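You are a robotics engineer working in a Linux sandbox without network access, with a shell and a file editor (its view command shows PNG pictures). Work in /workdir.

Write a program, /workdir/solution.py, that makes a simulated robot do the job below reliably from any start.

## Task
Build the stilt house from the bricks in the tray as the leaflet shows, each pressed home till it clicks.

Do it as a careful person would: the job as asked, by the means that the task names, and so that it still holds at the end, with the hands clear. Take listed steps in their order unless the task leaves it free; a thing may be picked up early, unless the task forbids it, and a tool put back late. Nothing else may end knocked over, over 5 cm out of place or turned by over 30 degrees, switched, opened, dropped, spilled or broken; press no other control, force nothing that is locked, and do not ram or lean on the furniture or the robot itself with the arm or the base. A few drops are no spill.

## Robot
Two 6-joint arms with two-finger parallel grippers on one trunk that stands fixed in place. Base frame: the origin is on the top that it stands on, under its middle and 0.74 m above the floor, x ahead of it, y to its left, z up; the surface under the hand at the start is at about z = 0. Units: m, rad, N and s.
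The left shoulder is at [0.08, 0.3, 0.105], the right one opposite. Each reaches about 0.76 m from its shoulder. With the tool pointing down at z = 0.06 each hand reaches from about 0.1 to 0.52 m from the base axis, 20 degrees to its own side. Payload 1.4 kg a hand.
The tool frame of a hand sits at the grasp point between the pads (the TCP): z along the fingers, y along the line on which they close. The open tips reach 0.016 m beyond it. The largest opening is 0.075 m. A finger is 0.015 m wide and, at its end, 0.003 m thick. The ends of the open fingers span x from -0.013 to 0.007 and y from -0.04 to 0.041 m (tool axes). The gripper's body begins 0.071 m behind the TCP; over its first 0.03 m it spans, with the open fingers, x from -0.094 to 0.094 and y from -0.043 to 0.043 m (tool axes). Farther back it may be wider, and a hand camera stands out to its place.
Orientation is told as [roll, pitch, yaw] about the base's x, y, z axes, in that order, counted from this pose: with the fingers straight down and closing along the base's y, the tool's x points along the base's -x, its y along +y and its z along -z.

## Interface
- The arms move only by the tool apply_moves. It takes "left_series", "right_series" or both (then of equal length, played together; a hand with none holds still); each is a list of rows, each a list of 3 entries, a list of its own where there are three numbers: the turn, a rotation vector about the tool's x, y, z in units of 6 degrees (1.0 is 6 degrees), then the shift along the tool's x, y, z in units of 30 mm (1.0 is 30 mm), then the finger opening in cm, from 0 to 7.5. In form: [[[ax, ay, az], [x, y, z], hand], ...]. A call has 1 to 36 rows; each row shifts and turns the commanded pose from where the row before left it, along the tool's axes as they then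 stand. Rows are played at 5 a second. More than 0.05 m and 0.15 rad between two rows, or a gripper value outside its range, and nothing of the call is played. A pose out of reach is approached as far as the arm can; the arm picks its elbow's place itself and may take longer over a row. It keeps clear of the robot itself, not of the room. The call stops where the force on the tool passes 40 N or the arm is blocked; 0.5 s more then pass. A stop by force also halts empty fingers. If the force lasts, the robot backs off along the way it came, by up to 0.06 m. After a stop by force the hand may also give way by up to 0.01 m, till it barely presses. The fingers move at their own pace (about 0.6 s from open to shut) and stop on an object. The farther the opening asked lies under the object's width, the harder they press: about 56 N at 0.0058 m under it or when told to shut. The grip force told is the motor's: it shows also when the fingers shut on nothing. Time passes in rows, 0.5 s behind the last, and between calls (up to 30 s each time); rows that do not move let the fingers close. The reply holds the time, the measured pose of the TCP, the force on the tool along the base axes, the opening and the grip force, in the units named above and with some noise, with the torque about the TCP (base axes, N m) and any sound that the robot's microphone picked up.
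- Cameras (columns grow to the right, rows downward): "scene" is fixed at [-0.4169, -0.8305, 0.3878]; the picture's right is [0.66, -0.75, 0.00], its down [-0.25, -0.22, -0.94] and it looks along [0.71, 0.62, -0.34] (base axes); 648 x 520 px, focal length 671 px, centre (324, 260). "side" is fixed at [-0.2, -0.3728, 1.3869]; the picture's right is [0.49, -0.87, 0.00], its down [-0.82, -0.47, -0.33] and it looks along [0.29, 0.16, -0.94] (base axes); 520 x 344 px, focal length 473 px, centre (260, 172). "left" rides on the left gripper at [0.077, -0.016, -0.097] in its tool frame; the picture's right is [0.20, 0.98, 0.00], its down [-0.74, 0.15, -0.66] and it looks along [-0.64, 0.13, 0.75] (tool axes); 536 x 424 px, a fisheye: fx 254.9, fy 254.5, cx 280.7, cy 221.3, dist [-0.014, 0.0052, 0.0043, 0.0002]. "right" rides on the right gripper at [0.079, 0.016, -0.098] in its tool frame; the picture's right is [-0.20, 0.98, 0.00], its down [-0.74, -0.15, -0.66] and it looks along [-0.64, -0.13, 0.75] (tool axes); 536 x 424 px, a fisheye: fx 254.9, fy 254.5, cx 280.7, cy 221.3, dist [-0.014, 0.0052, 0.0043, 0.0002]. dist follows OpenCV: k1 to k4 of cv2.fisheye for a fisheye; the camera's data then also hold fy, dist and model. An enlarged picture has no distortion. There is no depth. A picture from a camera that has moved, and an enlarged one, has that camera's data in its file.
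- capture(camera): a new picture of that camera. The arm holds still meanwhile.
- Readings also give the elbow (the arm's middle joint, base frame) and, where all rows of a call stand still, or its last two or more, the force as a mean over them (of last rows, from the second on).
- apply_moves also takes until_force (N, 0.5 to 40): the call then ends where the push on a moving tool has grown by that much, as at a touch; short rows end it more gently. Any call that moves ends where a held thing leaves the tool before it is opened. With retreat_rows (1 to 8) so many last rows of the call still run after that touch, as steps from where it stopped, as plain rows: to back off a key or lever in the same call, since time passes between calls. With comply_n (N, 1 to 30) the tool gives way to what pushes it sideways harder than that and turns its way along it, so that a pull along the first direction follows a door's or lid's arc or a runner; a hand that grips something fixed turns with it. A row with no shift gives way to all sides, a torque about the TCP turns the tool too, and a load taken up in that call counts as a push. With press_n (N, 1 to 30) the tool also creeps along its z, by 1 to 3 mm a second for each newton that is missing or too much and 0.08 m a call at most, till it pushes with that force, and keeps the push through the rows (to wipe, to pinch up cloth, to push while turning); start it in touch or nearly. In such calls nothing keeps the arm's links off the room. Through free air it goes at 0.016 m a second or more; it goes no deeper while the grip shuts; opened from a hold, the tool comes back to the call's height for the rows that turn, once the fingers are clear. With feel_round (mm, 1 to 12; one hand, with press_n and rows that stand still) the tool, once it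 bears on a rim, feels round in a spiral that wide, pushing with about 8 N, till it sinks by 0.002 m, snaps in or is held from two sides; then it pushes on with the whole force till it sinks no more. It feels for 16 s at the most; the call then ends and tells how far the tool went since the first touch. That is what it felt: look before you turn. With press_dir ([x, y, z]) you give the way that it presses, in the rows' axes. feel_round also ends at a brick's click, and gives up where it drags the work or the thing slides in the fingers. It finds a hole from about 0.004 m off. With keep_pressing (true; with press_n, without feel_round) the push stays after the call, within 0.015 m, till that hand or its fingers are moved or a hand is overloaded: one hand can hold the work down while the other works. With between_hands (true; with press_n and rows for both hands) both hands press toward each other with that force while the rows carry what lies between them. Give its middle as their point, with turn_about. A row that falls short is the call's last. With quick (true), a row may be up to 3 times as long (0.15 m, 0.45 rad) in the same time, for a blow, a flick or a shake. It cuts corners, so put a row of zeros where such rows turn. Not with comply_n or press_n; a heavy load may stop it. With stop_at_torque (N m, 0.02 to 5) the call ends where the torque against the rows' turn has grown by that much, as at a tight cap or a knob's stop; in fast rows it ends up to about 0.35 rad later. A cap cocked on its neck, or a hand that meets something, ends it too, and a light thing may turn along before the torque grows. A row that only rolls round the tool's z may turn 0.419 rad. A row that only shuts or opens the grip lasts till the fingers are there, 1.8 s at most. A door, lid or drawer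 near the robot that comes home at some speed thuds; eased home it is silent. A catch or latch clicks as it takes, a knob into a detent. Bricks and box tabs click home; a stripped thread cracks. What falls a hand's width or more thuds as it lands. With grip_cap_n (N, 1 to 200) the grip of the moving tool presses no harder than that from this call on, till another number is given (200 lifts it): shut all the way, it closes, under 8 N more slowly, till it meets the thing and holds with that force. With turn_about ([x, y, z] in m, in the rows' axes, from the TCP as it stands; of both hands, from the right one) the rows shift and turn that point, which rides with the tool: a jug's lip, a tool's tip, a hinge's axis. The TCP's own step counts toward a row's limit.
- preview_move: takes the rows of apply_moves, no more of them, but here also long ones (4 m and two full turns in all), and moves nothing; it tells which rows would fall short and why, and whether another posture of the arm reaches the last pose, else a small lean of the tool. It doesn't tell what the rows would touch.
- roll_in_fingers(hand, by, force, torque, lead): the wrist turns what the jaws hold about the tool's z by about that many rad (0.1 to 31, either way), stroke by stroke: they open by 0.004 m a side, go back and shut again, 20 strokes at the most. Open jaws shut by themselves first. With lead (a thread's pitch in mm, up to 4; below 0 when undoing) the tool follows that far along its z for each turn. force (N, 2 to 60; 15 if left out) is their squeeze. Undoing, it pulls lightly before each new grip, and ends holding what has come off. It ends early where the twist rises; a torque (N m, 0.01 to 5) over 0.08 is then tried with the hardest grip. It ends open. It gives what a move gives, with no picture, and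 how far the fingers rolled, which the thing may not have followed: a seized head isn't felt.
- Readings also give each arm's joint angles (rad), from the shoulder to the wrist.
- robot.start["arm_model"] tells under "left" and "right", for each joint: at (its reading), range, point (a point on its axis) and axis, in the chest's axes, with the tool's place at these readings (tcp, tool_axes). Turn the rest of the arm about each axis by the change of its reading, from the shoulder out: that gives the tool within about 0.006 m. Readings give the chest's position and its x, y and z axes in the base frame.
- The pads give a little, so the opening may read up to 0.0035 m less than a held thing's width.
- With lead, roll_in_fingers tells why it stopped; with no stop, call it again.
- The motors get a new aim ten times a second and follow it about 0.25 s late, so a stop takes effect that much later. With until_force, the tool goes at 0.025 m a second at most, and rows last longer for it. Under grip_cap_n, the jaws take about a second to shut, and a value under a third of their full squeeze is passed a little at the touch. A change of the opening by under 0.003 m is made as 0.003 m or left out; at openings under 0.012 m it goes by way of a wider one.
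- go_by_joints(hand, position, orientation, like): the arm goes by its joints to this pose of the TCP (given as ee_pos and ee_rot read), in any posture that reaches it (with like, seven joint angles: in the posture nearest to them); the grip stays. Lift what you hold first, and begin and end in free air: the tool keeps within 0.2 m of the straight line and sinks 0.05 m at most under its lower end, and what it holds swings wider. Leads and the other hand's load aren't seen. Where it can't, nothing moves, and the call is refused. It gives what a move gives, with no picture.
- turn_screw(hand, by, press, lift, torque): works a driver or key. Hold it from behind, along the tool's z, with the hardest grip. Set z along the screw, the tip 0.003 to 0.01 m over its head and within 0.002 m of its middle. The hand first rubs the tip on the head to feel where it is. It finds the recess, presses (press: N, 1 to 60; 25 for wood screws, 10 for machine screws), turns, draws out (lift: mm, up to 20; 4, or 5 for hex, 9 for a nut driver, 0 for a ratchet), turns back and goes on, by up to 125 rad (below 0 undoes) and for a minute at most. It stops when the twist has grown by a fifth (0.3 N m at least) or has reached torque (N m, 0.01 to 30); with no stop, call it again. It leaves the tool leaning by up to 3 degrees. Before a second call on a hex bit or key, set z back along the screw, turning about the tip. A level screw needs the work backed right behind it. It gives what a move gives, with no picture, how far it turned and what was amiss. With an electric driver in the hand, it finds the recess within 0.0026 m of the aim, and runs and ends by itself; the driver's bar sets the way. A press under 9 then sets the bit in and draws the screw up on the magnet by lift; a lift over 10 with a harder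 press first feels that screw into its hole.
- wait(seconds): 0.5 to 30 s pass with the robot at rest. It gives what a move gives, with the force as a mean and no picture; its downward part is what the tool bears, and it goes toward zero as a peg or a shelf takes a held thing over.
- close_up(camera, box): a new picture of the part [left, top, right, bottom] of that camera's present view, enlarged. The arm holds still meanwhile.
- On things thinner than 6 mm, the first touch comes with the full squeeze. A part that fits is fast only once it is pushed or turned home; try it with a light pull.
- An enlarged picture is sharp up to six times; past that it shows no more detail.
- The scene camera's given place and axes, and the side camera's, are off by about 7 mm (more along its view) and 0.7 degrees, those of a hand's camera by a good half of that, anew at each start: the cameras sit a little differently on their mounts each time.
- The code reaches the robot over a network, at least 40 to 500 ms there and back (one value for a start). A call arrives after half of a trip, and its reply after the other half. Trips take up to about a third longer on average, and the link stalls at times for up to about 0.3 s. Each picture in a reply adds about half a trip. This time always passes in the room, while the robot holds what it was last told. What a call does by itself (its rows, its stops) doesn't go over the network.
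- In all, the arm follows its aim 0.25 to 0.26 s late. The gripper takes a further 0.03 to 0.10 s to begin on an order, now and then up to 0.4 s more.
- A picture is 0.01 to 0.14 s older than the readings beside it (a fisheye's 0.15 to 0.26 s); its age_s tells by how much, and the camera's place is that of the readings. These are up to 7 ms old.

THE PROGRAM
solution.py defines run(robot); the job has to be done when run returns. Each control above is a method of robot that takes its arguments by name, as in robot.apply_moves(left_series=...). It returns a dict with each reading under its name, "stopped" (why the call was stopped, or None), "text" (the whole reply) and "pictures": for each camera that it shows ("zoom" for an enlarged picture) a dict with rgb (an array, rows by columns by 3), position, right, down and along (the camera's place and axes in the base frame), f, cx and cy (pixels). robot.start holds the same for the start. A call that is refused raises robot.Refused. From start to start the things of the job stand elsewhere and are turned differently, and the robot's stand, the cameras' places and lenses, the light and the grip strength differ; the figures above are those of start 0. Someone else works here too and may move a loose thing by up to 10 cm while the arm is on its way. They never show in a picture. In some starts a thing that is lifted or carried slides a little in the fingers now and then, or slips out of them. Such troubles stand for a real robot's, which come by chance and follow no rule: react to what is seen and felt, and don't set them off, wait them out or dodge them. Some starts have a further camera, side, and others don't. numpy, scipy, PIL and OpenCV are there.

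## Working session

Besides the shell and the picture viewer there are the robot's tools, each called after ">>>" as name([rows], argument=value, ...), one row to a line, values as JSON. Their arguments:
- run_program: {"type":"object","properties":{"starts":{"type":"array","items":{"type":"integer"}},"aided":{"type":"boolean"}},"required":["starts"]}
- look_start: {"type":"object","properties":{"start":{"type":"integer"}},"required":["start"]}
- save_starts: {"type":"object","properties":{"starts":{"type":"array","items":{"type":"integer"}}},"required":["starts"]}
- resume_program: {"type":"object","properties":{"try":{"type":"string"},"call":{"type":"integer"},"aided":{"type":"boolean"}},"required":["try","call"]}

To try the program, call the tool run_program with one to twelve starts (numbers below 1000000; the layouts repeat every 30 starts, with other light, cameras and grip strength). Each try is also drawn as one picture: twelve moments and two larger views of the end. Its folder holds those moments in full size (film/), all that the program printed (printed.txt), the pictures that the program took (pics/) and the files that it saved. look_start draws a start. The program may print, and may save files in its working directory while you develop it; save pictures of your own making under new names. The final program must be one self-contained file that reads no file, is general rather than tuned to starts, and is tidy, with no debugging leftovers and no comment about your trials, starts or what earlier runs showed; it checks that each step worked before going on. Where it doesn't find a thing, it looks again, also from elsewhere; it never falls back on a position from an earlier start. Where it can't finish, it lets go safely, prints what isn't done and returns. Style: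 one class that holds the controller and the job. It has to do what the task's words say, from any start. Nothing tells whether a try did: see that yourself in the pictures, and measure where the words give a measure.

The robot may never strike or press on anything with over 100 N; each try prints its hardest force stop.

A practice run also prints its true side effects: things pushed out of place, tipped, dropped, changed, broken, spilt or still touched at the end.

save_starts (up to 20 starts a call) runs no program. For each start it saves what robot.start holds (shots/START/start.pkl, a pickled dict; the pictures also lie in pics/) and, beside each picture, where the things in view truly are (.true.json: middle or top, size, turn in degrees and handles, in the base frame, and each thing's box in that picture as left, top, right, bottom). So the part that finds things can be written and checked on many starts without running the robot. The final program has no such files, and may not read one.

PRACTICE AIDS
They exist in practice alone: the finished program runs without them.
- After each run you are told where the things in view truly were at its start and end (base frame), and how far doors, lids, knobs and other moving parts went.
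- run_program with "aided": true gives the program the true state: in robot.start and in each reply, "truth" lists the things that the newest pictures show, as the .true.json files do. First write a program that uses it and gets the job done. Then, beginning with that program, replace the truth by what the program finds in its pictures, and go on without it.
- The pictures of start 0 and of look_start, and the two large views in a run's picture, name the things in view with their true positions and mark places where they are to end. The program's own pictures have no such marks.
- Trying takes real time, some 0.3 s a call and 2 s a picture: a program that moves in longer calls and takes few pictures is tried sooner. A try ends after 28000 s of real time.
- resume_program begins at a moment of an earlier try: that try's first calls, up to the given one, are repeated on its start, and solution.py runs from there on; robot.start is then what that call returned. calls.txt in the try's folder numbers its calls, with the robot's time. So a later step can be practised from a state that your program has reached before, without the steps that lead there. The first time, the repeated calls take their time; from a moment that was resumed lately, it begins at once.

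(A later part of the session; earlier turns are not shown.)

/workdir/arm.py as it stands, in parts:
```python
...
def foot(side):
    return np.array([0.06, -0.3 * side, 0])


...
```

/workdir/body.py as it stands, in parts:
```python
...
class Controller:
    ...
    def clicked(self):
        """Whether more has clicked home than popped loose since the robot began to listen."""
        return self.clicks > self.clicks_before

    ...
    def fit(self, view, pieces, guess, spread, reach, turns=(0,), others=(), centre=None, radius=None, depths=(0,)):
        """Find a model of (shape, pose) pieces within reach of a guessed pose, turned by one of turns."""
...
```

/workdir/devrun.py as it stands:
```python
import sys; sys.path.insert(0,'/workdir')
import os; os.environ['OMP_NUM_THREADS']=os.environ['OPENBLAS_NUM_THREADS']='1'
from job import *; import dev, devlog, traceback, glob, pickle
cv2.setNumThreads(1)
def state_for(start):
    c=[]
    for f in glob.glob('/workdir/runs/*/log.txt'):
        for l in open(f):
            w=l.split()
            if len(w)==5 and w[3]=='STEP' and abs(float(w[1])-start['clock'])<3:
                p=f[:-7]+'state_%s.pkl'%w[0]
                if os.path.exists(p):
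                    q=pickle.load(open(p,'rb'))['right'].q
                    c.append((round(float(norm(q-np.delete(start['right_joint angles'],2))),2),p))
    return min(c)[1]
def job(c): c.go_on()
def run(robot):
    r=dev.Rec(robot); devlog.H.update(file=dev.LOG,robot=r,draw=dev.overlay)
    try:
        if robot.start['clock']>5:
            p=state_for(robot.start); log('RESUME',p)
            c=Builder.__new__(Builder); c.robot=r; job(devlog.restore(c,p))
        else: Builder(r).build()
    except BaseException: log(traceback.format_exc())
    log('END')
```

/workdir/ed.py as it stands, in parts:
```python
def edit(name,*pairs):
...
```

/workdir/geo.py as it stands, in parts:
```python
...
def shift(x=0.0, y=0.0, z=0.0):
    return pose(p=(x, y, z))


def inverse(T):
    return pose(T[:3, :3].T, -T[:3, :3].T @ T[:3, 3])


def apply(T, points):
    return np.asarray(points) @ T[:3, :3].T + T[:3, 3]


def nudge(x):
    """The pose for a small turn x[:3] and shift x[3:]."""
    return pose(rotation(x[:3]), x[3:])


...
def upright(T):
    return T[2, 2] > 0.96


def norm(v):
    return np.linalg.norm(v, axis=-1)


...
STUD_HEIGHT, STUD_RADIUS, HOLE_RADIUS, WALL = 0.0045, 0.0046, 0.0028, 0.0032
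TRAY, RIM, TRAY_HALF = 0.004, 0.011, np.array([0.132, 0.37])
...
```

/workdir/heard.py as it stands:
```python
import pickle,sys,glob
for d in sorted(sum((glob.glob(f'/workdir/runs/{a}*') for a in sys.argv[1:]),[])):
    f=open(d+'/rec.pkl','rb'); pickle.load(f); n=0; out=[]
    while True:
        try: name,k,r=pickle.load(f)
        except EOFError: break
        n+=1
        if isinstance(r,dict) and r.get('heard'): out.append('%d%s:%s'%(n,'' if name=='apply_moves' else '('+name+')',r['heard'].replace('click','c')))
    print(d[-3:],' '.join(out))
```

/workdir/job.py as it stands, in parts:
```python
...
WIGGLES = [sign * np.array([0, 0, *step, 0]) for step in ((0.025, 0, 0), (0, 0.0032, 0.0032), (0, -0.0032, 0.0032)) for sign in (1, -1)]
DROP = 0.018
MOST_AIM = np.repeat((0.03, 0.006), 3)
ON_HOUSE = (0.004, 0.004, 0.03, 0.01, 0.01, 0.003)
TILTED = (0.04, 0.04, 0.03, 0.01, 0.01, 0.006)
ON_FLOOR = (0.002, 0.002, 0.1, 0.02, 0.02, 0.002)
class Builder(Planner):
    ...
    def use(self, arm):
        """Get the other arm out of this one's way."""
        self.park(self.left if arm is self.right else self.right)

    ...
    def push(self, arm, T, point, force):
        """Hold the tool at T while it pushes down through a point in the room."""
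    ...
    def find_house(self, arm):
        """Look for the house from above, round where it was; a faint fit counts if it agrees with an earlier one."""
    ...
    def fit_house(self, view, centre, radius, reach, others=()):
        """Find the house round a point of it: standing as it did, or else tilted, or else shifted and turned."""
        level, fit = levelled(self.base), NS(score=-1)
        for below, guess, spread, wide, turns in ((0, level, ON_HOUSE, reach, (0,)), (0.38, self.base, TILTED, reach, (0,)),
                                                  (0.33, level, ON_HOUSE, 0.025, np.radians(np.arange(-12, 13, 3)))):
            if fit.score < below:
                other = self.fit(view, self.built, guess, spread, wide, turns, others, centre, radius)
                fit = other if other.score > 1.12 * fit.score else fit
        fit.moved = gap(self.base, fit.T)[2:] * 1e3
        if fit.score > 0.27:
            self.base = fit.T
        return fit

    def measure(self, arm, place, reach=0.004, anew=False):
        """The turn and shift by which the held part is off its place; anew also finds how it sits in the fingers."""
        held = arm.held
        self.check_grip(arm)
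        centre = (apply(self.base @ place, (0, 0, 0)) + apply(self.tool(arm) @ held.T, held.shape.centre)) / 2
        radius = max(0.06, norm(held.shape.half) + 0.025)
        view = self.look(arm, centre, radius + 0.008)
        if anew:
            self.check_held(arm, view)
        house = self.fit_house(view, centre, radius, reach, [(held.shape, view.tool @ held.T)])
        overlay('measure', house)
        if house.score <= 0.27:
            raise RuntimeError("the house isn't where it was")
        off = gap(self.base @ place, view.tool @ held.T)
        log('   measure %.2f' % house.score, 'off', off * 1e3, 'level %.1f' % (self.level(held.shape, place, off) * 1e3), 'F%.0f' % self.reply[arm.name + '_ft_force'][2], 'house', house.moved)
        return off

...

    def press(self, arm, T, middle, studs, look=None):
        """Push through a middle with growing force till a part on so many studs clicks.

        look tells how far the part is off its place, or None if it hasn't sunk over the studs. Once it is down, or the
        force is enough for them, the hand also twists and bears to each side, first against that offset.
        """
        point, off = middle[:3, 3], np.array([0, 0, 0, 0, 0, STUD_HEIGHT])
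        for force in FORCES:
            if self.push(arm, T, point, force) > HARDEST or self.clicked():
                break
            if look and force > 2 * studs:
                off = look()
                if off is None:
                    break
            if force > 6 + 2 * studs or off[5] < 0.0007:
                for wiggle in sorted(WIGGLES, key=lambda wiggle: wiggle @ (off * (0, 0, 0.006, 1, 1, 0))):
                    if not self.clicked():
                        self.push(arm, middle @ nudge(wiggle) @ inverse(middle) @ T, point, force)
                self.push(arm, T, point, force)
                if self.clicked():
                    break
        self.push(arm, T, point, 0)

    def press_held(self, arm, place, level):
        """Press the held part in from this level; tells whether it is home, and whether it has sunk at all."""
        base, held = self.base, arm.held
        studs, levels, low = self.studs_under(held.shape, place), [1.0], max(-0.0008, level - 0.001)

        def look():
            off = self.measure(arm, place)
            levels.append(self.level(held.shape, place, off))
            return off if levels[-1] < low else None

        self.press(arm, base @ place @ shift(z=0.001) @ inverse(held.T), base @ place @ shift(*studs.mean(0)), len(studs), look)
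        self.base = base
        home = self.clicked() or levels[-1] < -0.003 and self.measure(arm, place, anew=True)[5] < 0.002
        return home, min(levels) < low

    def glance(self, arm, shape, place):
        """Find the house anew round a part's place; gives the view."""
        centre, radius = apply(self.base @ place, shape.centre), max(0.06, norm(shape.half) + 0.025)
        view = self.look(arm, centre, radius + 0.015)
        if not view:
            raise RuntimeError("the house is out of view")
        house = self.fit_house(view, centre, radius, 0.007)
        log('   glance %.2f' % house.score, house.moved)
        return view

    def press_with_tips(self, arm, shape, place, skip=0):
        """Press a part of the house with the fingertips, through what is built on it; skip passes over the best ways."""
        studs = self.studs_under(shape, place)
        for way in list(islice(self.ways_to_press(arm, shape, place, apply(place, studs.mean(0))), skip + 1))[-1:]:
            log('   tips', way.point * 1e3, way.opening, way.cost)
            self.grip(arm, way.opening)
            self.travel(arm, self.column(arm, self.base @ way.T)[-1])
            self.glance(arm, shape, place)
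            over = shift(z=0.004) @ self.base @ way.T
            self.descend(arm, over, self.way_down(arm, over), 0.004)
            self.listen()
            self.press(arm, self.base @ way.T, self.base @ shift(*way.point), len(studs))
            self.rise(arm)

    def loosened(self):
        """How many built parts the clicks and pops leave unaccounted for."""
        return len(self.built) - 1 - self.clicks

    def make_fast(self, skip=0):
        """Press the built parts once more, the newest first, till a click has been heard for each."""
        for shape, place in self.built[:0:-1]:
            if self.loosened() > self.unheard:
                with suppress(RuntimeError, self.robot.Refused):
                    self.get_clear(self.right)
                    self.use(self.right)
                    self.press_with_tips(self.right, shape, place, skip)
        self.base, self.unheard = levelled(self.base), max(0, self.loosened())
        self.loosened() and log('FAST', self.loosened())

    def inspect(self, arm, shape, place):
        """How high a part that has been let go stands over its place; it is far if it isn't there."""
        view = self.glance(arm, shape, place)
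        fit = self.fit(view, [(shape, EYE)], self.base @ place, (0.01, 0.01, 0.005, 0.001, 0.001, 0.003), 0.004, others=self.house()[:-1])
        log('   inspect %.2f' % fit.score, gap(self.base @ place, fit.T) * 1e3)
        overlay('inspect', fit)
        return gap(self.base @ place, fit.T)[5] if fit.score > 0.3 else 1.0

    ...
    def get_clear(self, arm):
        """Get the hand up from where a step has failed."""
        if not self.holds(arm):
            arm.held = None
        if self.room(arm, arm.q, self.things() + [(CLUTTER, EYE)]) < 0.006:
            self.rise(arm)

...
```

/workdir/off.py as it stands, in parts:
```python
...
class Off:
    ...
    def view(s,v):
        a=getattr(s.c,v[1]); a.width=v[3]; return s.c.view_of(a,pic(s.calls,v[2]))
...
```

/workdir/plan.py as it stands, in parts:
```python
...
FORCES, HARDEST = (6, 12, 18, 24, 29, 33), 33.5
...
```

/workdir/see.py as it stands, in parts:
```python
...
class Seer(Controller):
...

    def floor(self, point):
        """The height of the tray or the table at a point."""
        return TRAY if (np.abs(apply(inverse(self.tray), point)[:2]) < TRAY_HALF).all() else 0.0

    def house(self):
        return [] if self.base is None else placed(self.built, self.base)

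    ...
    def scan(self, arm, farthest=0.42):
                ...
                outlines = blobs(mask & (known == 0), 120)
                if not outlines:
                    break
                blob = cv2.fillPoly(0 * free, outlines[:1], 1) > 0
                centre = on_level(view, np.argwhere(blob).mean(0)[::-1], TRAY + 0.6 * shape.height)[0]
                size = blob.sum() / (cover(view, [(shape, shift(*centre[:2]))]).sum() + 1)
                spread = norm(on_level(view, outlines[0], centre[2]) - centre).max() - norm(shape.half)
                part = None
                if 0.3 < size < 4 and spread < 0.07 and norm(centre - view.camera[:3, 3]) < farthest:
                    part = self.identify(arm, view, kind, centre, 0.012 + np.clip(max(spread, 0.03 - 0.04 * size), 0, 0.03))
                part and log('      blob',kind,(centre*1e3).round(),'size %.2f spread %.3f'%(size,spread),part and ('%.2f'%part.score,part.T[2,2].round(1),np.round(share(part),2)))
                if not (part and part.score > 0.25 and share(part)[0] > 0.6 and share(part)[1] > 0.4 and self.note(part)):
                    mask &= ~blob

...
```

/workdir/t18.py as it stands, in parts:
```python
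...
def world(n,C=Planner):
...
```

```bash
cd /workdir && cat > e61.py <<'EOF'
from ed import edit
edit('job.py',
(('    def press(self, arm, T, middle, studs, look=None):','    def press_held('),
'''    def press(self, arm, T, middle, studs, look=None, wiggles=WIGGLES):
        """Push through a middle with growing force till a part on so many studs clicks.

        look tells how far the part is off its place, or None if it hasn't sunk over the studs. Once it is down, or the
        force is enough for them, the hand also twists and bears to each side, first against that offset.
        """
        point, off = middle[:3, 3], np.array([0, 0, 0, 0, 0, STUD_HEIGHT])
        for force in FORCES:
            if self.push(arm, T, point, force) > HARDEST or self.clicked():
                break
            if look and force > 2 * studs:
                off = look()
            if off is None or not wiggles and force > 12 + 2 * studs:
                break
            if wiggles and (force > 6 + 2 * studs or off[5] < 0.0007):
                for wiggle in sorted(wiggles, key=lambda wiggle: wiggle @ (off * (0, 0, 0.006, 1, 1, 0))):
                    if not self.clicked():
                        self.push(arm, middle @ nudge(wiggle) @ inverse(middle) @ T, point, force)
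                self.push(arm, T, point, force)
                if self.clicked():
                    break
        self.push(arm, T, point, 0)

'''),
('''        """Find the house anew round a part's place; gives the view."""''','''        """Find the house anew round a part's place; gives the view and whether the house is there."""'''),
('''        log('   glance %.2f' % house.score, house.moved)
        return view
''','''        log('   glance %.2f' % house.score, house.moved)
        return view, house.score > SURE
'''),
('def press_with_tips(self, arm, shape, place, skip=0):','def press_with_tips(self, arm, shape, place, skip, wiggles=WIGGLES):'),
('''            self.glance(arm, shape, place)
            over =''','''            if not self.glance(arm, shape, place)[1]:
                raise RuntimeError("the house isn't where it was")
            over ='''),
('self.base @ shift(*way.point), len(studs))','self.base @ shift(*way.point), len(studs), wiggles=wiggles)'),
('''        """Press the built parts once more, the newest first, till a click has been heard for each."""
        for shape, place in self.built[:0:-1]:
            if self.loosened() > self.unheard:
                with suppress(RuntimeError, self.robot.Refused):
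                    self.get_clear(self.right)
                    self.use(self.right)
                    self.press_with_tips(self.right, shape, place, skip)
''','''        """Press the built parts straight down once more, the newest first, till a click has been heard for each."""
        failed = False
        for shape, place in self.built[:0:-1]:
            if self.loosened() > self.unheard:
                try:
                    self.get_clear(self.right)
                    self.use(self.right)
                    if failed:
                        self.find_house(self.right)
                    self.press_with_tips(self.right, shape, place, skip, wiggles=())
                    failed = False
                except (RuntimeError, self.robot.Refused):
                    failed = True
'''),
('''        view = self.glance(arm, shape, place)
''','''        view, _ = self.glance(arm, shape, place)
'''),
('''        if fit.score > 0.27:
''','''        if fit.score > SURE:
'''),
('''        if house.score <= 0.27:
''','''        if house.score <= SURE:
'''),
('''DROP = 0.018
''','''DROP = 0.018
# The score from which a fit of the house is believed.
SURE = 0.27
'''),
)
edit('see.py',
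('''    def floor(self, point):
        """The height of the tray or the table at a point."""
        return TRAY if (np.abs(apply(inverse(self.tray), point)[:2]) < TRAY_HALF).all() else 0.0
''','''    def outside(self, point):
        """How far a point lies outside the tray."""
        return (np.abs(apply(inverse(self.tray), point)[:2]) - TRAY_HALF).max()

    def floor(self, point):
        """The height of the tray or the table at a point."""
        return TRAY if self.outside(point) < 0 else 0.0
'''),
('''and norm(centre - view.camera[:3, 3]) < farthest:''','''and norm(centre - view.camera[:3, 3]) < farthest and self.outside(centre) < 0.22:'''),
)
EOF
cat ed.py; PYTHONPATH=. python3 e61.py && python3 -c "import job" && sed -n '/def press(self/,/def inspect/p' job.py
cat > t64.py <<'EOF'
from t18 import *
import glob
for n in range(30):
    try: c=world(n)
    except Exception as e: print(n,e); continue
    print(n,'out %.0f'%(1e3*max(c.outside(p.T[:3,3]) for p in c.parts)),'far %.0f'%(1e3*max(min(norm(p.T[:2,3]-foot(s)[:2]) for s in (1,-1)) for p in c.parts)),'lying',sum(not upright(p.T) for p in c.parts),end=' | ')
EOF
python3 t64.py
```

```text
def edit(name,*pairs):
    s=open(name).read()
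    for a,b in pairs:
        if isinstance(a,tuple):
            i=s.index(a[0]); j=s.index(a[1],i) if a[1] else len(s); s=s[:i]+b+s[j:]
        else:
            assert s.count(a)==1,(name,a,s.count(a)); s=s.replace(a,b)
    open(name,'w').write(s)
    def press(self, arm, T, middle, studs, look=None, wiggles=WIGGLES):
        """Push through a middle with growing force till a part on so many studs clicks.

        look tells how far the part is off its place, or None if it hasn't sunk over the studs. Once it is down, or the
        force is enough for them, the hand also twists and bears to each side, first against that offset.
        """
        point, off = middle[:3, 3], np.array([0, 0, 0, 0, 0, STUD_HEIGHT])
        for force in FORCES:
            if self.push(arm, T, point, force) > HARDEST or self.clicked():
                break
            if look and force > 2 * studs:
                off = look()
            if off is None or not wiggles and force > 12 + 2 * studs:
                break
            if wiggles and (force > 6 + 2 * studs or off[5] < 0.0007):
                for wiggle in sorted(wiggles, key=lambda wiggle: wiggle @ (off * (0, 0, 0.006, 1, 1, 0))):
                    if not self.clicked():
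                        self.push(arm, middle @ nudge(wiggle) @ inverse(middle) @ T, point, force)
                self.push(arm, T, point, force)
                if self.clicked():
                    break
        self.push(arm, T, point, 0)

    def press_held(self, arm, place, level):
        """Press the held part in from this level; tells whether it is home, and whether it has sunk at all."""
        base, held = self.base, arm.held
        studs, levels, low = self.studs_under(held.shape, place), [1.0], max(-0.0008, level - 0.001)

        def look():
            off = self.measure(arm, place)
            levels.append(self.level(held.shape, place, off))
            return off if levels[-1] < low else None

        self.press(arm, base @ place @ shift(z=0.001) @ inverse(held.T), base @ place @ shift(*studs.mean(0)), len(studs), look)
        self.base = base
        home = self.clicked() or levels[-1] < -0.003 and self.measure(arm, place, anew=True)[5] < 0.002
        return home, min(levels) < low

    def glance(self, arm, shape, place):
        """Find the house anew round a part's place; gives the view and whether the house is there."""
        centre, radius = apply(self.base @ place, shape.centre), max(0.06, norm(shape.half) + 0.025)
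        view = self.look(arm, centre, radius + 0.015)
        if not view:
            raise RuntimeError("the house is out of view")
        house = self.fit_house(view, centre, radius, 0.007)
        log('   glance %.2f' % house.score, house.moved)
        return view, house.score > SURE

    def press_with_tips(self, arm, shape, place, skip, wiggles=WIGGLES):
        """Press a part of the house with the fingertips, through what is built on it; skip passes over the best ways."""
        studs = self.studs_under(shape, place)
        for way in list(islice(self.ways_to_press(arm, shape, place, apply(place, studs.mean(0))), skip + 1))[-1:]:
            log('   tips', way.point * 1e3, way.opening, way.cost)
            self.grip(arm, way.opening)
            self.travel(arm, self.column(arm, self.base @ way.T)[-1])
            if not self.glance(arm, shape, place)[1]:
                raise RuntimeError("the house isn't where it was")
            over = shift(z=0.004) @ self.base @ way.T
            self.descend(arm, over, self.way_down(arm, over), 0.004)
            self.listen()
            self.press(arm, self.base @ way.T, self.base @ shift(*way.point), len(studs), wiggles=wiggles)
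            self.rise(arm)

    def loosened(self):
        """How many built parts the clicks and pops leave unaccounted for."""
        return len(self.built) - 1 - self.clicks

    def make_fast(self, skip=0):
        """Press the built parts straight down once more, the newest first, till a click has been heard for each."""
        failed = False
        for shape, place in self.built[:0:-1]:
            if self.loosened() > self.unheard:
                try:
                    self.get_clear(self.right)
                    self.use(self.right)
                    if failed:
                        self.find_house(self.right)
                    self.press_with_tips(self.right, shape, place, skip, wiggles=())
                    failed = False
                except (RuntimeError, self.robot.Refused):
                    failed = True
        self.base, self.unheard = levelled(self.base), max(0, self.loosened())
        self.loosened() and log('FAST', self.loosened())

    def inspect(self, arm, shape, place):
0 out 74 far 434 lying 0 | 1 out 120 far 466 lying 0 | 2 out 112 far 489 lying 0 | 3 out 114 far 429 lying 0 | 4 out 134 far 454 lying 0 | 5 out 186 far 429 lying 0 | 6 out 117 far 417 lying 0 | 7 out 114 far 472 lying 0 | 8 out 138 far 423 lying 0 | 9 out 46 far 440 lying 0 | 10 out 104 far 462 lying 0 | 11 out 90 far 459 lying 0 | 12 out 81 far 472 lying 0 | 13 out 134 far 389 lying 0 | 14 out 34 far 447 lying 0 | 15 out 80 far 409 lying 0 | 16 out 72 far 442 lying 0 | 17 out 55 far 447 lying 0 | 18 out 91 far 448 lying 0 | 19 out 71 far 419 lying 1 | 20 out 107 far 440 lying 0 | 21 out 107 far 468 lying 0 | 22 out 46 far 458 lying 0 | 23 out 64 far 410 lying 0 | 24 out 90 far 711 lying 0 | 25 out 168 far 517 lying 0 | 26 out 93 far 441 lying 0 | 27 out 135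 far 422 lying 0 | 28 out 119 far 422 lying 0 | 29 out 116 far 451 lying 0 | 
```

```bash
cd /workdir && sed -i 's/self.outside(centre) < 0.22/self.outside(centre) < 0.28/' see.py && python3 build.py && cp final.py final_042.py && cp devrun.py solution.py
```

```text
final.py 2054 lines
```

>>> run_program(starts=[210,212,213,216,219,221,222,223,230,235])

```text
start 210: the program ran to its end; ended at 1059 s after 596 calls; force stops 0; side effects: none; picture: runs/042_start210/film.png
truly, at the start (base frame, m): green base plate middle [0.324, -0.205, 0.009], turned 77.0 degrees; brown two-by-two brick middle [0.226, -0.62, 0.012], turned 90.0 degrees; brown two-by-two brick middle [0.189, -0.429, 0.016], turned -92.0 degrees; brown two-by-two brick middle [0.252, -0.016, 0.016], turned 84.0 degrees; brown two-by-two brick middle [0.252, -0.554, 0.016], turned -5.0 degrees; beige three-by-six building plate middle [0.317, -0.492, 0.009], turned 92.0 degrees; beige three-by-six building plate middle [0.353, 0.087, 0.009], turned 78.0 degrees; white one-by-four window frame middle [0.203, 0.049, 0.025], turned 159.0 degrees; white one-by-four window frame middle [0.205, -0.365, 0.025], turned -104.0 degrees; yellow one-by-four window frame middle [0.259, 0.198, 0.021], turned -50.0 degrees; yellow one-by-four window frame middle [0.387, -0.014, 0.025], turned 72.0 degrees; red three-by-four sloped brick middle [0.318, -0.387, 0.016], turned -177.0 degrees; red three-by-four sloped brick middle [0.318, -0.038, 0.016], turned 3.0 degrees; black two-by-four building plate middle [0.081, -0.537, 0.005], turned -162.0 degrees; grey two-by-two sloped brick middle [0.377, -0.525, 0.016], turned 14.0 degrees; blue two-by-two brick middle [0.233, 0.12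, 0.016], turned 104.0 degrees
truly, at the end (base frame, m): green base plate middle [0.325, -0.205, 0.009], turned 77.0 degrees; brown two-by-two brick middle [0.304, -0.151, 0.022], turned 167.0 degrees; brown two-by-two brick middle [0.29, -0.213, 0.022], turned -13.0 degrees; brown two-by-two brick middle [0.366, -0.165, 0.022], turned 77.0 degrees; brown two-by-two brick middle [0.352, -0.227, 0.022], turned 77.0 degrees; beige three-by-six building plate middle [0.305, -0.184, 0.035], turned -103.0 degrees; beige three-by-six building plate middle [0.352, -0.195, 0.035], turned 77.0 degrees; white one-by-four window frame middle [0.326, -0.197, 0.057], turned 167.0 degrees; white one-by-four window frame middle [0.337, -0.15, 0.057], turned -13.0 degrees; yellow one-by-four window frame middle [0.371, -0.182, 0.057], turned -103.0 degrees; yellow one-by-four window frame middle [0.293, -0.165, 0.057], turned 77.0 degrees; red three-by-four sloped brick middle [0.308, -0.168, 0.086], turned 167.0 degrees; red three-by-four sloped brick middle [0.355, -0.179, 0.086], turned -13.0 degrees; black two-by-four building plate middle [0.332, -0.174, 0.099], turned 77.0 degrees; grey two-by-two sloped brick middle [0.314, -0.252, 0.022], turned -103.0 degrees; blue two-by-two brick middle [0.361, -0.262, 0.022], turned 77.0 degrees
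All parts are in their places.

start 212: the program ran to its end; ended at 1515 s after 922 calls; force stops 0; side effects: none; picture: runs/042_start212/film.png
truly, at the start (base frame, m): green base plate middle [0.301, -0.263, 0.009], turned -92.0 degrees; brown two-by-two brick middle [0.438, -0.565, 0.016], turned -3.0 degrees; brown two-by-two brick middle [0.438, -0.463, 0.016], turned -18.0 degrees; brown two-by-two brick middle [0.449, 0.003, 0.016], turned 125.0 degrees; brown two-by-two brick middle [0.31, -0.39, 0.016], turned 92.0 degrees; beige three-by-six building plate middle [0.376, -0.509, 0.009], turned 92.0 degrees; beige three-by-six building plate middle [0.382, 0.053, 0.009], turned -90.0 degrees; white one-by-four window frame middle [0.108, 0.02, 0.021], turned 151.0 degrees; white one-by-four window frame middle [0.353, -0.589, 0.025], turned -12.0 degrees; yellow one-by-four window frame middle [0.302, 0.001, 0.025], turned -12.0 degrees; yellow one-by-four window frame middle [0.243, 0.071, 0.025], turned 87.0 degrees; red three-by-four sloped brick middle [0.429, -0.394, 0.016], turned -83.0 degrees; red three-by-four sloped brick middle [0.343, -0.064, 0.016], turned -80.0 degrees; black two-by-four building plate middle [0.249, -0.525, 0.009], turned 88.0 degrees; grey two-by-two sloped brick middle [0.248, -0.385, 0.016], turned 91.0 degrees; blue two-by-two brick middle [0.341, 0.161, 0.012], turned -44.0 degrees
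truly, at the end (base frame, m): green base plate middle [0.298, -0.258, 0.009], turned -91.0 degrees; brown two-by-two brick middle [0.331, -0.211, 0.022], turned -2.0 degrees; brown two-by-two brick middle [0.265, -0.274, 0.022], turned 89.0 degrees; brown two-by-two brick middle [0.329, -0.275, 0.022], turned 179.0 degrees; brown two-by-two brick middle [0.267, -0.21, 0.022], turned 89.0 degrees; beige three-by-six building plate middle [0.274, -0.242, 0.035], turned -91.0 degrees; beige three-by-six building plate middle [0.322, -0.243, 0.035], turned 89.0 degrees; white one-by-four window frame middle [0.298, -0.25, 0.057], turned 179.0 degrees; white one-by-four window frame middle [0.299, -0.202, 0.057], turned -1.0 degrees; yellow one-by-four window frame middle [0.338, -0.227, 0.057], turned 89.0 degrees; yellow one-by-four window frame middle [0.258, -0.225, 0.057], turned 89.0 degrees; red three-by-four sloped brick middle [0.322, -0.227, 0.086], turned -1.0 degrees; red three-by-four sloped brick middle [0.274, -0.226, 0.086], turned 179.0 degrees; black two-by-four building plate middle [0.298, -0.226, 0.099], turned -91.0 degrees; grey two-by-two sloped brick middle [0.297, -0.306, 0.022], turned -91.0 degrees; blue two-by-two brick middle [0.345, -0.307, 0.022], turned -1.0 degrees
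All parts are in their places.
Clicks not heard: 1, though the built parts were pressed once more.

start 213: the program ran to its end; ended at 561 s after 378 calls; force stops 0; side effects: none; picture: runs/042_start213/film.png
truly, at the start (base frame, m): green base plate middle [0.362, -0.119, 0.009], turned 74.0 degrees; brown two-by-two brick middle [0.338, -0.528, 0.012], turned -99.0 degrees; brown two-by-two brick middle [0.285, -0.355, 0.016], turned 93.0 degrees; brown two-by-two brick middle [0.443, 0.122, 0.016], turned -165.0 degrees; brown two-by-two brick middle [0.312, -0.285, 0.016], turned 93.0 degrees; beige three-by-six building plate middle [0.3, -0.444, 0.009], turned 170.0 degrees; beige three-by-six building plate middle [0.371, 0.16, 0.009], turned -88.0 degrees; white one-by-four window frame middle [0.236, 0.082, 0.025], turned -86.0 degrees; white one-by-four window frame middle [0.449, -0.333, 0.025], turned -92.0 degrees; yellow one-by-four window frame middle [0.296, 0.115, 0.025], turned -90.0 degrees; yellow one-by-four window frame middle [0.285, 0.286, 0.021], turned 15.0 degrees; red three-by-four sloped brick middle [0.451, -0.459, 0.016], turned 5.0 degrees; red three-by-four sloped brick middle [0.401, 0.039, 0.016], turned -16.0 degrees; black two-by-four building plate middle [0.106, -0.427, 0.005], turned -15.0 degrees; grey two-by-two sloped brick middle [0.25, -0.282, 0.016], turned 92.0 degrees; blue two-by-two brick middle [0.291, 0.209, 0.016], turned 55.0 degrees
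truly, at the end (base frame, m): green base plate middle [0.362, -0.12, 0.009], turned 74.0 degrees; brown two-by-two brick middle [0.355, -0.085, 0.022], turned 74.0 degrees; brown two-by-two brick middle [0.399, -0.164, 0.022], turned 74.0 degrees; brown two-by-two brick middle [0.329, -0.148, 0.026], turned 163.0 degrees; brown two-by-two brick middle [0.417, -0.103, 0.022], turned 164.0 degrees; beige three-by-six building plate middle [0.3, -0.444, 0.009], turned 170.0 degrees; beige three-by-six building plate middle [0.371, 0.16, 0.009], turned -88.0 degrees; white one-by-four window frame middle [0.236, 0.082, 0.025], turned -86.0 degrees; white one-by-four window frame middle [0.449, -0.333, 0.025], turned -92.0 degrees; yellow one-by-four window frame middle [0.296, 0.115, 0.025], turned -90.0 degrees; yellow one-by-four window frame middle [0.285, 0.286, 0.021], turned 15.0 degrees; red three-by-four sloped brick middle [0.451, -0.459, 0.016], turned 5.0 degrees; red three-by-four sloped brick middle [0.401, 0.039, 0.016], turned -16.0 degrees; black two-by-four building plate middle [0.106, -0.427, 0.005], turned -15.0 degrees; grey two-by-two sloped brick middle [0.25, -0.282, 0.016], turned 92.0 degrees; blue two-by-two brick middle [0.291, 0.209, 0.016], turned 55.0 degrees
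Not built in: brown, beige, beige, white, white, yellow, yellow, red, red, black, grey, blue

start 216: the program ran to its end; ended at 1099 s after 625 calls; force stops 0; side effects: none; picture: runs/042_start216/film.png
truly, at the start (base frame, m): green base plate middle [0.378, -0.122, 0.009], turned 78.0 degrees; brown two-by-two brick middle [0.303, -0.423, 0.016], turned 92.0 degrees; brown two-by-two brick middle [0.388, -0.518, 0.012], turned -175.0 degrees; brown two-by-two brick middle [0.401, 0.278, 0.012], turned 130.0 degrees; brown two-by-two brick middle [0.3, -0.272, 0.016], turned 92.0 degrees; beige three-by-six building plate middle [0.367, -0.392, 0.009], turned 92.0 degrees; beige three-by-six building plate middle [0.4, 0.191, 0.009], turned 46.0 degrees; white one-by-four window frame middle [0.08, 0.107, 0.021], turned 76.0 degrees; white one-by-four window frame middle [0.426, -0.419, 0.025], turned 93.0 degrees; yellow one-by-four window frame middle [0.306, 0.194, 0.025], turned 128.0 degrees; yellow one-by-four window frame middle [0.231, 0.188, 0.025], turned 87.0 degrees; red three-by-four sloped brick middle [0.395, -0.284, 0.016], turned -111.0 degrees; red three-by-four sloped brick middle [0.399, 0.057, 0.016], turned 119.0 degrees; black two-by-four building plate middle [0.24, -0.407, 0.009], turned 88.0 degrees; grey two-by-two sloped brick middle [0.227, -0.274, 0.016], turned 25.0 degrees; blue two-by-two brick middle [0.29, 0.041, 0.016], turned -15.0 degrees
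truly, at the end (base frame, m): green base plate middle [0.38, -0.122, 0.009], turned 79.0 degrees; brown two-by-two brick middle [0.422, -0.162, 0.022], turned 169.0 degrees; brown two-by-two brick middle [0.371, -0.087, 0.022], turned -11.0 degrees; brown two-by-two brick middle [0.359, -0.15, 0.022], turned 169.0 degrees; brown two-by-two brick middle [0.434, -0.099, 0.022], turned 169.0 degrees; beige three-by-six building plate middle [0.401, -0.101, 0.035], turned 169.0 degrees; beige three-by-six building plate middle [0.392, -0.148, 0.035], turned -11.0 degrees; white one-by-four window frame middle [0.388, -0.123, 0.057], turned 79.0 degrees; white one-by-four window frame middle [0.435, -0.132, 0.057], turned -101.0 degrees; yellow one-by-four window frame middle [0.419, -0.089, 0.057], turned -11.0 degrees; yellow one-by-four window frame middle [0.404, -0.167, 0.057], turned -11.0 degrees; red three-by-four sloped brick middle [0.407, -0.151, 0.086], turned -101.0 degrees; red three-by-four sloped brick middle [0.416, -0.104, 0.086], turned 79.0 degrees; black two-by-four building plate middle [0.412, -0.128, 0.099], turned 169.0 degrees; grey two-by-two sloped brick middle [0.333, -0.113, 0.022], turned 169.0 degrees; blue two-by-two brick middle [0.324, -0.16, 0.022], turned -101.0 degrees
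All parts are in their places.

start 219: the program ran to its end; ended at 804 s after 533 calls; force stops 0; side effects: none; picture: runs/042_start219/film.png
truly, at the start (base frame, m): green base plate middle [0.328, -0.254, 0.009], turned 113.0 degrees; brown two-by-two brick middle [0.253, -0.508, 0.016], turned 99.0 degrees; brown two-by-two brick middle [0.186, -0.494, 0.016], turned -93.0 degrees; brown two-by-two brick middle [0.39, 0.042, 0.016], turned 81.0 degrees; brown two-by-two brick middle [0.388, -0.509, 0.016], turned 165.0 degrees; beige three-by-six building plate middle [0.313, -0.559, 0.009], turned 91.0 degrees; beige three-by-six building plate middle [0.329, 0.003, 0.009], turned -91.0 degrees; white one-by-four window frame middle [0.19, -0.069, 0.025], turned -89.0 degrees; white one-by-four window frame middle [0.365, -0.617, 0.025], turned -83.0 degrees; yellow one-by-four window frame middle [0.247, -0.014, 0.025], turned -116.0 degrees; yellow one-by-four window frame middle [0.19, 0.023, 0.025], turned 86.0 degrees; red three-by-four sloped brick middle [0.317, -0.455, 0.016], turned -179.0 degrees; red three-by-four sloped brick middle [0.251, -0.103, 0.016], turned -63.0 degrees; black two-by-four building plate middle [0.114, -0.633, 0.005], turned 80.0 degrees; grey two-by-two sloped brick middle [0.187, -0.433, 0.016], turned 90.0 degrees; blue two-by-two brick middle [0.394, -0.085, 0.016], turned -76.0 degrees
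truly, at the end (base frame, m): green base plate middle [0.329, -0.253, 0.009], turned 114.0 degrees; brown two-by-two brick middle [0.319, -0.31, 0.022], turned -156.0 degrees; brown two-by-two brick middle [0.377, -0.284, 0.022], turned -66.0 degrees; brown two-by-two brick middle [0.352, -0.226, 0.022], turned 24.0 degrees; brown two-by-two brick middle [0.293, -0.251, 0.022], turned -66.0 degrees; beige three-by-six building plate middle [0.313, -0.277, 0.035], turned 114.0 degrees; beige three-by-six building plate middle [0.357, -0.258, 0.035], turned 113.0 degrees; white one-by-four window frame middle [0.351, -0.305, 0.057], turned -156.0 degrees; white one-by-four window frame middle [0.332, -0.26, 0.057], turned 24.0 degrees; yellow one-by-four window frame middle [0.378, -0.267, 0.057], turned 113.0 degrees; yellow one-by-four window frame middle [0.305, -0.298, 0.057], turned -66.0 degrees; red three-by-four sloped brick middle [0.319, -0.292, 0.086], turned -156.0 degrees; red three-by-four sloped brick middle [0.363, -0.273, 0.086], turned 23.0 degrees; black two-by-four building plate middle [0.341, -0.282, 0.099], turned 113.0 degrees; grey two-by-two sloped brick middle [0.31, -0.209, 0.022], turned 114.0 degrees; blue two-by-two brick middle [0.266, -0.228, 0.022], turned -67.0 degrees
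All parts are in their places.

start 221: the program ran to its end; ended at 1443 s after 880 calls; force stops 0; side effects: none; picture: runs/042_start221/film.png
truly, at the start (base frame, m): green base plate middle [0.364, -0.16, 0.009], turned 149.0 degrees; brown two-by-two brick middle [0.303, -0.473, 0.016], turned 92.0 degrees; brown two-by-two brick middle [0.239, -0.379, 0.016], turned -92.0 degrees; brown two-by-two brick middle [0.395, 0.23, 0.012], turned -170.0 degrees; brown two-by-two brick middle [0.434, -0.433, 0.016], turned -173.0 degrees; beige three-by-six building plate middle [0.367, -0.442, 0.009], turned 92.0 degrees; beige three-by-six building plate middle [0.389, 0.117, 0.009], turned -23.0 degrees; white one-by-four window frame middle [0.109, 0.039, 0.021], turned -155.0 degrees; white one-by-four window frame middle [0.428, -0.503, 0.025], turned -85.0 degrees; yellow one-by-four window frame middle [0.364, 0.018, 0.025], turned 74.0 degrees; yellow one-by-four window frame middle [0.285, 0.239, 0.021], turned -27.0 degrees; red three-by-four sloped brick middle [0.356, -0.317, 0.016], turned -124.0 degrees; red three-by-four sloped brick middle [0.428, -0.026, 0.016], turned -172.0 degrees; black two-by-four building plate middle [0.228, -0.485, 0.009], turned -78.0 degrees; grey two-by-two sloped brick middle [0.239, -0.318, 0.016], turned 91.0 degrees; blue two-by-two brick middle [0.225, 0.138, 0.016], turned -11.0 degrees
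truly, at the end (base frame, m): green base plate middle [0.364, -0.16, 0.009], turned 147.0 degrees; brown two-by-two brick middle [0.387, -0.213, 0.022], turned 57.0 degrees; brown two-by-two brick middle [0.421, -0.159, 0.022], turned -33.0 degrees; brown two-by-two brick middle [0.333, -0.178, 0.022], turned -123.0 degrees; brown two-by-two brick middle [0.367, -0.124, 0.022], turned -33.0 degrees; beige three-by-six building plate middle [0.39, -0.148, 0.035], turned 147.0 degrees; beige three-by-six building plate middle [0.364, -0.189, 0.035], turned -33.0 degrees; white one-by-four window frame middle [0.37, -0.164, 0.057], turned 57.0 degrees; white one-by-four window frame middle [0.44, -0.204, 0.016], turned 61.0 degrees; yellow one-by-four window frame middle [0.369, -0.211, 0.057], turned -33.0 degrees; yellow one-by-four window frame middle [0.412, -0.143, 0.057], turned 147.0 degrees; red three-by-four sloped brick middle [0.404, -0.157, 0.086], turned 57.0 degrees; red three-by-four sloped brick middle [0.378, -0.197, 0.086], turned -123.0 degrees; black two-by-four building plate middle [0.391, -0.177, 0.099], turned -33.0 degrees; grey two-by-two sloped brick middle [0.323, -0.134, 0.022], turned 147.0 degrees; blue two-by-two brick middle [0.297, -0.174, 0.022], turned -123.0 degrees
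All parts are in their places.
Clicks not heard: 1, though the built parts were pressed once more.

start 222: the program ran to its end; ended at 1142 s after 673 calls; force stops 0; side effects: none; picture: runs/042_start222/film.png
truly, at the start (base frame, m): green base plate middle [0.291, -0.219, 0.009], turned 87.0 degrees; brown two-by-two brick middle [0.44, -0.505, 0.016], turned 20.0 degrees; brown two-by-two brick middle [0.429, -0.583, 0.016], turned 111.0 degrees; brown two-by-two brick middle [0.377, 0.039, 0.016], turned 109.0 degrees; brown two-by-two brick middle [0.238, -0.512, 0.016], turned 178.0 degrees; beige three-by-six building plate middle [0.367, -0.542, 0.009], turned 92.0 degrees; beige three-by-six building plate middle [0.318, 0.125, 0.005], turned 179.0 degrees; white one-by-four window frame middle [0.233, -0.054, 0.025], turned -88.0 degrees; white one-by-four window frame middle [0.299, -0.596, 0.025], turned 36.0 degrees; yellow one-by-four window frame middle [0.445, -0.055, 0.025], turned 76.0 degrees; yellow one-by-four window frame middle [0.231, 0.038, 0.025], turned 87.0 degrees; red three-by-four sloped brick middle [0.368, -0.437, 0.016], turned -177.0 degrees; red three-by-four sloped brick middle [0.329, -0.058, 0.016], turned 24.0 degrees; black two-by-four building plate middle [0.128, -0.576, 0.005], turned 55.0 degrees; grey two-by-two sloped brick middle [0.263, -0.427, 0.016], turned -27.0 degrees; blue two-by-two brick middle [0.435, 0.013, 0.016], turned -33.0 degrees
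truly, at the end (base frame, m): green base plate middle [0.293, -0.216, 0.009], turned 87.0 degrees; brown two-by-two brick middle [0.261, -0.23, 0.022], turned 87.0 degrees; brown two-by-two brick middle [0.325, -0.234, 0.022], turned 87.0 degrees; brown two-by-two brick middle [0.328, -0.17, 0.022], turned -3.0 degrees; brown two-by-two brick middle [0.264, -0.166, 0.022], turned -93.0 degrees; beige three-by-six building plate middle [0.27, -0.199, 0.035], turned -93.0 degrees; beige three-by-six building plate middle [0.318, -0.201, 0.035], turned 87.0 degrees; white one-by-four window frame middle [0.296, -0.16, 0.057], turned 177.0 degrees; white one-by-four window frame middle [0.294, -0.208, 0.057], turned -3.0 degrees; yellow one-by-four window frame middle [0.335, -0.186, 0.057], turned 87.0 degrees; yellow one-by-four window frame middle [0.255, -0.182, 0.057], turned 87.0 degrees; red three-by-four sloped brick middle [0.271, -0.183, 0.086], turned 177.0 degrees; red three-by-four sloped brick middle [0.319, -0.185, 0.086], turned -3.0 degrees; black two-by-four building plate middle [0.295, -0.184, 0.099], turned -93.0 degrees; grey two-by-two sloped brick middle [0.291, -0.264, 0.022], turned -93.0 degrees; blue two-by-two brick middle [0.339, -0.266, 0.022], turned -3.0 degrees
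All parts are in their places.

start 223: the program ran to its end; ended at 908 s after 576 calls; force stops 0; side effects: none; picture: runs/042_start223/film.png
truly, at the start (base frame, m): green base plate middle [0.358, -0.149, 0.009], turned 139.0 degrees; brown two-by-two brick middle [0.427, -0.306, 0.016], turned -8.0 degrees; brown two-by-two brick middle [0.439, -0.382, 0.016], turned -165.0 degrees; brown two-by-two brick middle [0.284, 0.08, 0.016], turned 145.0 degrees; brown two-by-two brick middle [0.3, -0.272, 0.016], turned 92.0 degrees; beige three-by-six building plate middle [0.367, -0.392, 0.009], turned 92.0 degrees; beige three-by-six building plate middle [0.406, 0.181, 0.009], turned 118.0 degrees; white one-by-four window frame middle [0.071, 0.096, 0.021], turned -171.0 degrees; white one-by-four window frame middle [0.304, -0.386, 0.025], turned 102.0 degrees; yellow one-by-four window frame middle [0.316, 0.194, 0.025], turned -135.0 degrees; yellow one-by-four window frame middle [0.355, 0.289, 0.021], turned -57.0 degrees; red three-by-four sloped brick middle [0.368, -0.287, 0.016], turned -177.0 degrees; red three-by-four sloped brick middle [0.368, 0.062, 0.016], turned 3.0 degrees; black two-by-four building plate middle [0.24, -0.407, 0.009], turned 88.0 degrees; grey two-by-two sloped brick middle [0.244, -0.322, 0.016], turned -146.0 degrees; blue two-by-two brick middle [0.243, 0.178, 0.016], turned -37.0 degrees
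truly, at the end (base frame, m): green base plate middle [0.359, -0.149, 0.009], turned 139.0 degrees; brown two-by-two brick middle [0.414, -0.134, 0.022], turned 49.0 degrees; brown two-by-two brick middle [0.373, -0.182, 0.022], turned -131.0 degrees; brown two-by-two brick middle [0.324, -0.141, 0.022], turned 49.0 degrees; brown two-by-two brick middle [0.366, -0.092, 0.022], turned 139.0 degrees; beige three-by-six building plate middle [0.351, -0.122, 0.035], turned -131.0 degrees; beige three-by-six building plate middle [0.388, -0.153, 0.035], turned 49.0 degrees; white one-by-four window frame middle [0.364, -0.143, 0.057], turned 139.0 degrees; white one-by-four window frame middle [0.395, -0.107, 0.057], turned 139.0 degrees; yellow one-by-four window frame middle [0.41, -0.151, 0.057], turned 49.0 degrees; yellow one-by-four window frame middle [0.349, -0.099, 0.057], turned -131.0 degrees; red three-by-four sloped brick middle [0.362, -0.109, 0.086], turned 139.0 degrees; red three-by-four sloped brick middle [0.398, -0.141, 0.086], turned -41.0 degrees; black two-by-four building plate middle [0.38, -0.125, 0.099], turned -131.0 degrees; grey two-by-two sloped brick middle [0.328, -0.186, 0.022], turned -131.0 degrees; blue two-by-two brick middle [0.364, -0.217, 0.022], turned -41.0 degrees
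All parts are in their places.

start 230: the program ran to its end; ended at 985 s after 624 calls; force stops 0; side effects: none; picture: runs/042_start230/film.png
truly, at the start (base frame, m): green base plate middle [0.378, -0.19, 0.009], turned 90.0 degrees; brown two-by-two brick middle [0.332, -0.45, 0.016], turned -39.0 degrees; brown two-by-two brick middle [0.24, -0.335, 0.016], turned -57.0 degrees; brown two-by-two brick middle [0.303, 0.02, 0.016], turned 113.0 degrees; brown two-by-two brick middle [0.314, -0.288, 0.016], turned 92.0 degrees; beige three-by-six building plate middle [0.419, -0.449, 0.009], turned 177.0 degrees; beige three-by-six building plate middle [0.386, 0.155, 0.009], turned -89.0 degrees; white one-by-four window frame middle [0.104, 0.126, 0.021], turned 41.0 degrees; white one-by-four window frame middle [0.308, -0.362, 0.025], turned -89.0 degrees; yellow one-by-four window frame middle [0.306, 0.135, 0.025], turned -132.0 degrees; yellow one-by-four window frame middle [0.246, 0.172, 0.025], turned 87.0 degrees; red three-by-four sloped brick middle [0.382, -0.303, 0.016], turned -178.0 degrees; red three-by-four sloped brick middle [0.417, 0.043, 0.016], turned 76.0 degrees; black two-by-four building plate middle [0.253, -0.423, 0.009], turned 88.0 degrees; grey two-by-two sloped brick middle [0.393, -0.381, 0.016], turned -97.0 degrees; blue two-by-two brick middle [0.319, 0.259, 0.012], turned -10.0 degrees
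truly, at the end (base frame, m): green base plate middle [0.38, -0.189, 0.009], turned 89.0 degrees; brown two-by-two brick middle [0.414, -0.142, 0.022], turned -1.0 degrees; brown two-by-two brick middle [0.348, -0.204, 0.022], turned -91.0 degrees; brown two-by-two brick middle [0.412, -0.205, 0.022], turned 89.0 degrees; brown two-by-two brick middle [0.35, -0.14, 0.022], turned 89.0 degrees; beige three-by-six building plate middle [0.357, -0.172, 0.035], turned -91.0 degrees; beige three-by-six building plate middle [0.405, -0.173, 0.035], turned -91.0 degrees; white one-by-four window frame middle [0.381, -0.181, 0.057], turned -1.0 degrees; white one-by-four window frame middle [0.382, -0.133, 0.057], turned -1.0 degrees; yellow one-by-four window frame middle [0.341, -0.156, 0.057], turned -91.0 degrees; yellow one-by-four window frame middle [0.421, -0.158, 0.057], turned 89.0 degrees; red three-by-four sloped brick middle [0.357, -0.156, 0.086], turned 179.0 degrees; red three-by-four sloped brick middle [0.405, -0.157, 0.086], turned -1.0 degrees; black two-by-four building plate middle [0.381, -0.157, 0.099], turned -91.0 degrees; grey two-by-two sloped brick middle [0.379, -0.237, 0.022], turned -91.0 degrees; blue two-by-two brick middle [0.427, -0.238, 0.022], turned -92.0 degrees
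All parts are in their places.

start 235: the program ran to its end; ended at 1442 s after 945 calls; force stops 0; side effects: none; picture: runs/042_start235/film.png
truly, at the start (base frame, m): green base plate middle [0.281, -0.337, 0.009], turned -102.0 degrees; brown two-by-two brick middle [0.253, -0.623, 0.016], turned 92.0 degrees; brown two-by-two brick middle [0.189, -0.529, 0.016], turned -92.0 degrees; brown two-by-two brick middle [0.378, -0.179, 0.016], turned -81.0 degrees; brown two-by-two brick middle [0.384, -0.585, 0.016], turned 67.0 degrees; beige three-by-six building plate middle [0.317, -0.592, 0.009], turned 92.0 degrees; beige three-by-six building plate middle [0.324, -0.072, 0.009], turned 177.0 degrees; white one-by-four window frame middle [-0.012, -0.114, 0.021], turned 168.0 degrees; white one-by-four window frame middle [0.338, -0.736, 0.021], turned 179.0 degrees; yellow one-by-four window frame middle [0.223, -0.109, 0.025], turned -158.0 degrees; yellow one-by-four window frame middle [0.181, -0.012, 0.025], turned 87.0 degrees; red three-by-four sloped brick middle [0.326, -0.465, 0.016], turned -85.0 degrees; red three-by-four sloped brick middle [0.272, -0.175, 0.016], turned -78.0 degrees; black two-by-four building plate middle [0.052, -0.614, 0.005], turned -69.0 degrees; grey two-by-two sloped brick middle [0.382, -0.66, 0.016], turned -29.0 degrees; blue two-by-two brick middle [0.283, 0.078, 0.012], turned -86.0 degrees
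truly, at the end (base frame, m): green base plate middle [0.281, -0.334, 0.009], turned -102.0 degrees; brown two-by-two brick middle [0.322, -0.294, 0.022], turned 168.0 degrees; brown two-by-two brick middle [0.26, -0.281, 0.022], turned -12.0 degrees; brown two-by-two brick middle [0.247, -0.344, 0.022], turned 168.0 degrees; brown two-by-two brick middle [0.309, -0.357, 0.022], turned 78.0 degrees; beige three-by-six building plate middle [0.308, -0.324, 0.035], turned -102.0 degrees; beige three-by-six building plate middle [0.261, -0.314, 0.035], turned -102.0 degrees; white one-by-four window frame middle [0.283, -0.327, 0.057], turned 168.0 degrees; white one-by-four window frame middle [0.293, -0.28, 0.057], turned 168.0 degrees; yellow one-by-four window frame middle [0.327, -0.311, 0.057], turned 78.0 degrees; yellow one-by-four window frame middle [0.249, -0.295, 0.057], turned 78.0 degrees; red three-by-four sloped brick middle [0.311, -0.308, 0.086], turned -12.0 degrees; red three-by-four sloped brick middle [0.264, -0.298, 0.086], turned 168.0 degrees; black two-by-four building plate middle [0.288, -0.303, 0.099], turned 78.0 degrees; grey two-by-two sloped brick middle [0.271, -0.381, 0.022], turned -102.0 degrees; blue two-by-two brick middle [0.318, -0.391, 0.022], turned 78.0 degrees
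All parts are in their places.
Clicks not heard: 2, though the built parts were pressed once more.
```

```bash
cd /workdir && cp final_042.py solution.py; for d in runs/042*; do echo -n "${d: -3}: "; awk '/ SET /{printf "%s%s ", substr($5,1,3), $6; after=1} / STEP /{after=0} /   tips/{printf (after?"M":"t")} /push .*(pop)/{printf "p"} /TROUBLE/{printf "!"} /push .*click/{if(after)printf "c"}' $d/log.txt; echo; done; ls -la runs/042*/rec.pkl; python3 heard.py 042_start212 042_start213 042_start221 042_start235
```

```text
210: bro1 bro1 bro1 bro1 bei1 bei1 whi1 whi1 yel1 yel1 red1 red1 bla1 gre1 blu1 
212: bro1 tbro0 MMbro1 bro1 bei1 bei1 whi1 whi1 yel1 yel1 red1 red1 bla1 gre1 blu1 MMMMMMMMMMMMMMM
213: bro1 bro1 bro1 !
216: bro1 bro1 bro1 bro1 bei1 bei1 whi1 whi1 yel1 yel1 pred1 red1 bla1 gre1 blu1 
219: bro1 bro1 bro1 bro1 bei1 bei1 whi1 whi1 yel1 yel1 red1 red1 bla1 gre1 blu1 
221: bro1 bro1 bro1 bro1 bei1 bei1 whi1 MMMMMMwhi1 yel1 yel1 red1 red1 bla1 gre1 blu1 McMMMMMMMMMMMMMM
222: bro1 bro1 bro1 bro1 bei1 !!bei1 whi1 whi1 yel1 yel1 red1 red1 !bla1 gre1 blu1 
223: bro1 bro1 bro1 bro1 bei1 bei1 whi1 whi1 yel1 yel1 red1 red1 bla1 gre1 blu1 
230: bro1 bro1 bro1 bro1 bei1 bei1 whi1 !whi1 yel1 !yel1 red1 red1 bla1 gre1 blu1 
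235: bro1 bro1 bro1 bro1 bei1 bei1 whi1 pptwhi-1 MMMMMMMyel1 yel1 red1 red1 bla1 gre1 blu1 MMMMMMMMMMMMMMM
-rw-r--r-- 1 agent agent  78947962 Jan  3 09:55 runs/042_start210/rec.pkl
-rw-r--r-- 1 agent agent 123696587 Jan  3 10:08 runs/042_start212/rec.pkl
-rw-r--r-- 1 agent agent  74790396 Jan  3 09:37 runs/042_start213/rec.pkl
-rw-r--r-- 1 agent agent 102731308 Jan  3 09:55 runs/042_start216/rec.pkl
-rw-r--r-- 1 agent agent  91959365 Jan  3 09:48 runs/042_start219/rec.pkl
-rw-r--r-- 1 agent agent  94649724 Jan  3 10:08 runs/042_start221/rec.pkl
-rw-r--r-- 1 agent agent 100143059 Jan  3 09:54 runs/042_start222/rec.pkl
-rw-r--r-- 1 agent agent  84102593 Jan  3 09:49 runs/042_start223/rec.pkl
-rw-r--r-- 1 agent agent  91285980 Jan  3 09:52 runs/042_start230/rec.pkl
-rw-r--r-- 1 agent agent 116300173 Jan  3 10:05 runs/042_start235/rec.pkl
212 138:c 293:c 369:c 413:c 466:c 497:c 529:c 561:c 588:c 612:c 656:c 682:c 724:c 762:c
213 136:c 165:c 190:c
221 188:c 214:c 248:c 292:c 325:c 373:c 375:pop 376:c 385:pop 393:c 496:c 540:c 565:c 589:c 624:c 661:c 687:c 722:c 731:pop 732:c
235 137:c 162:c 185:c 214:c 244:c 273:c 314:c 421:pop 426:pop 429:c 597:c 621:c 655:c 686:c 713:c 755:c 784:c
```

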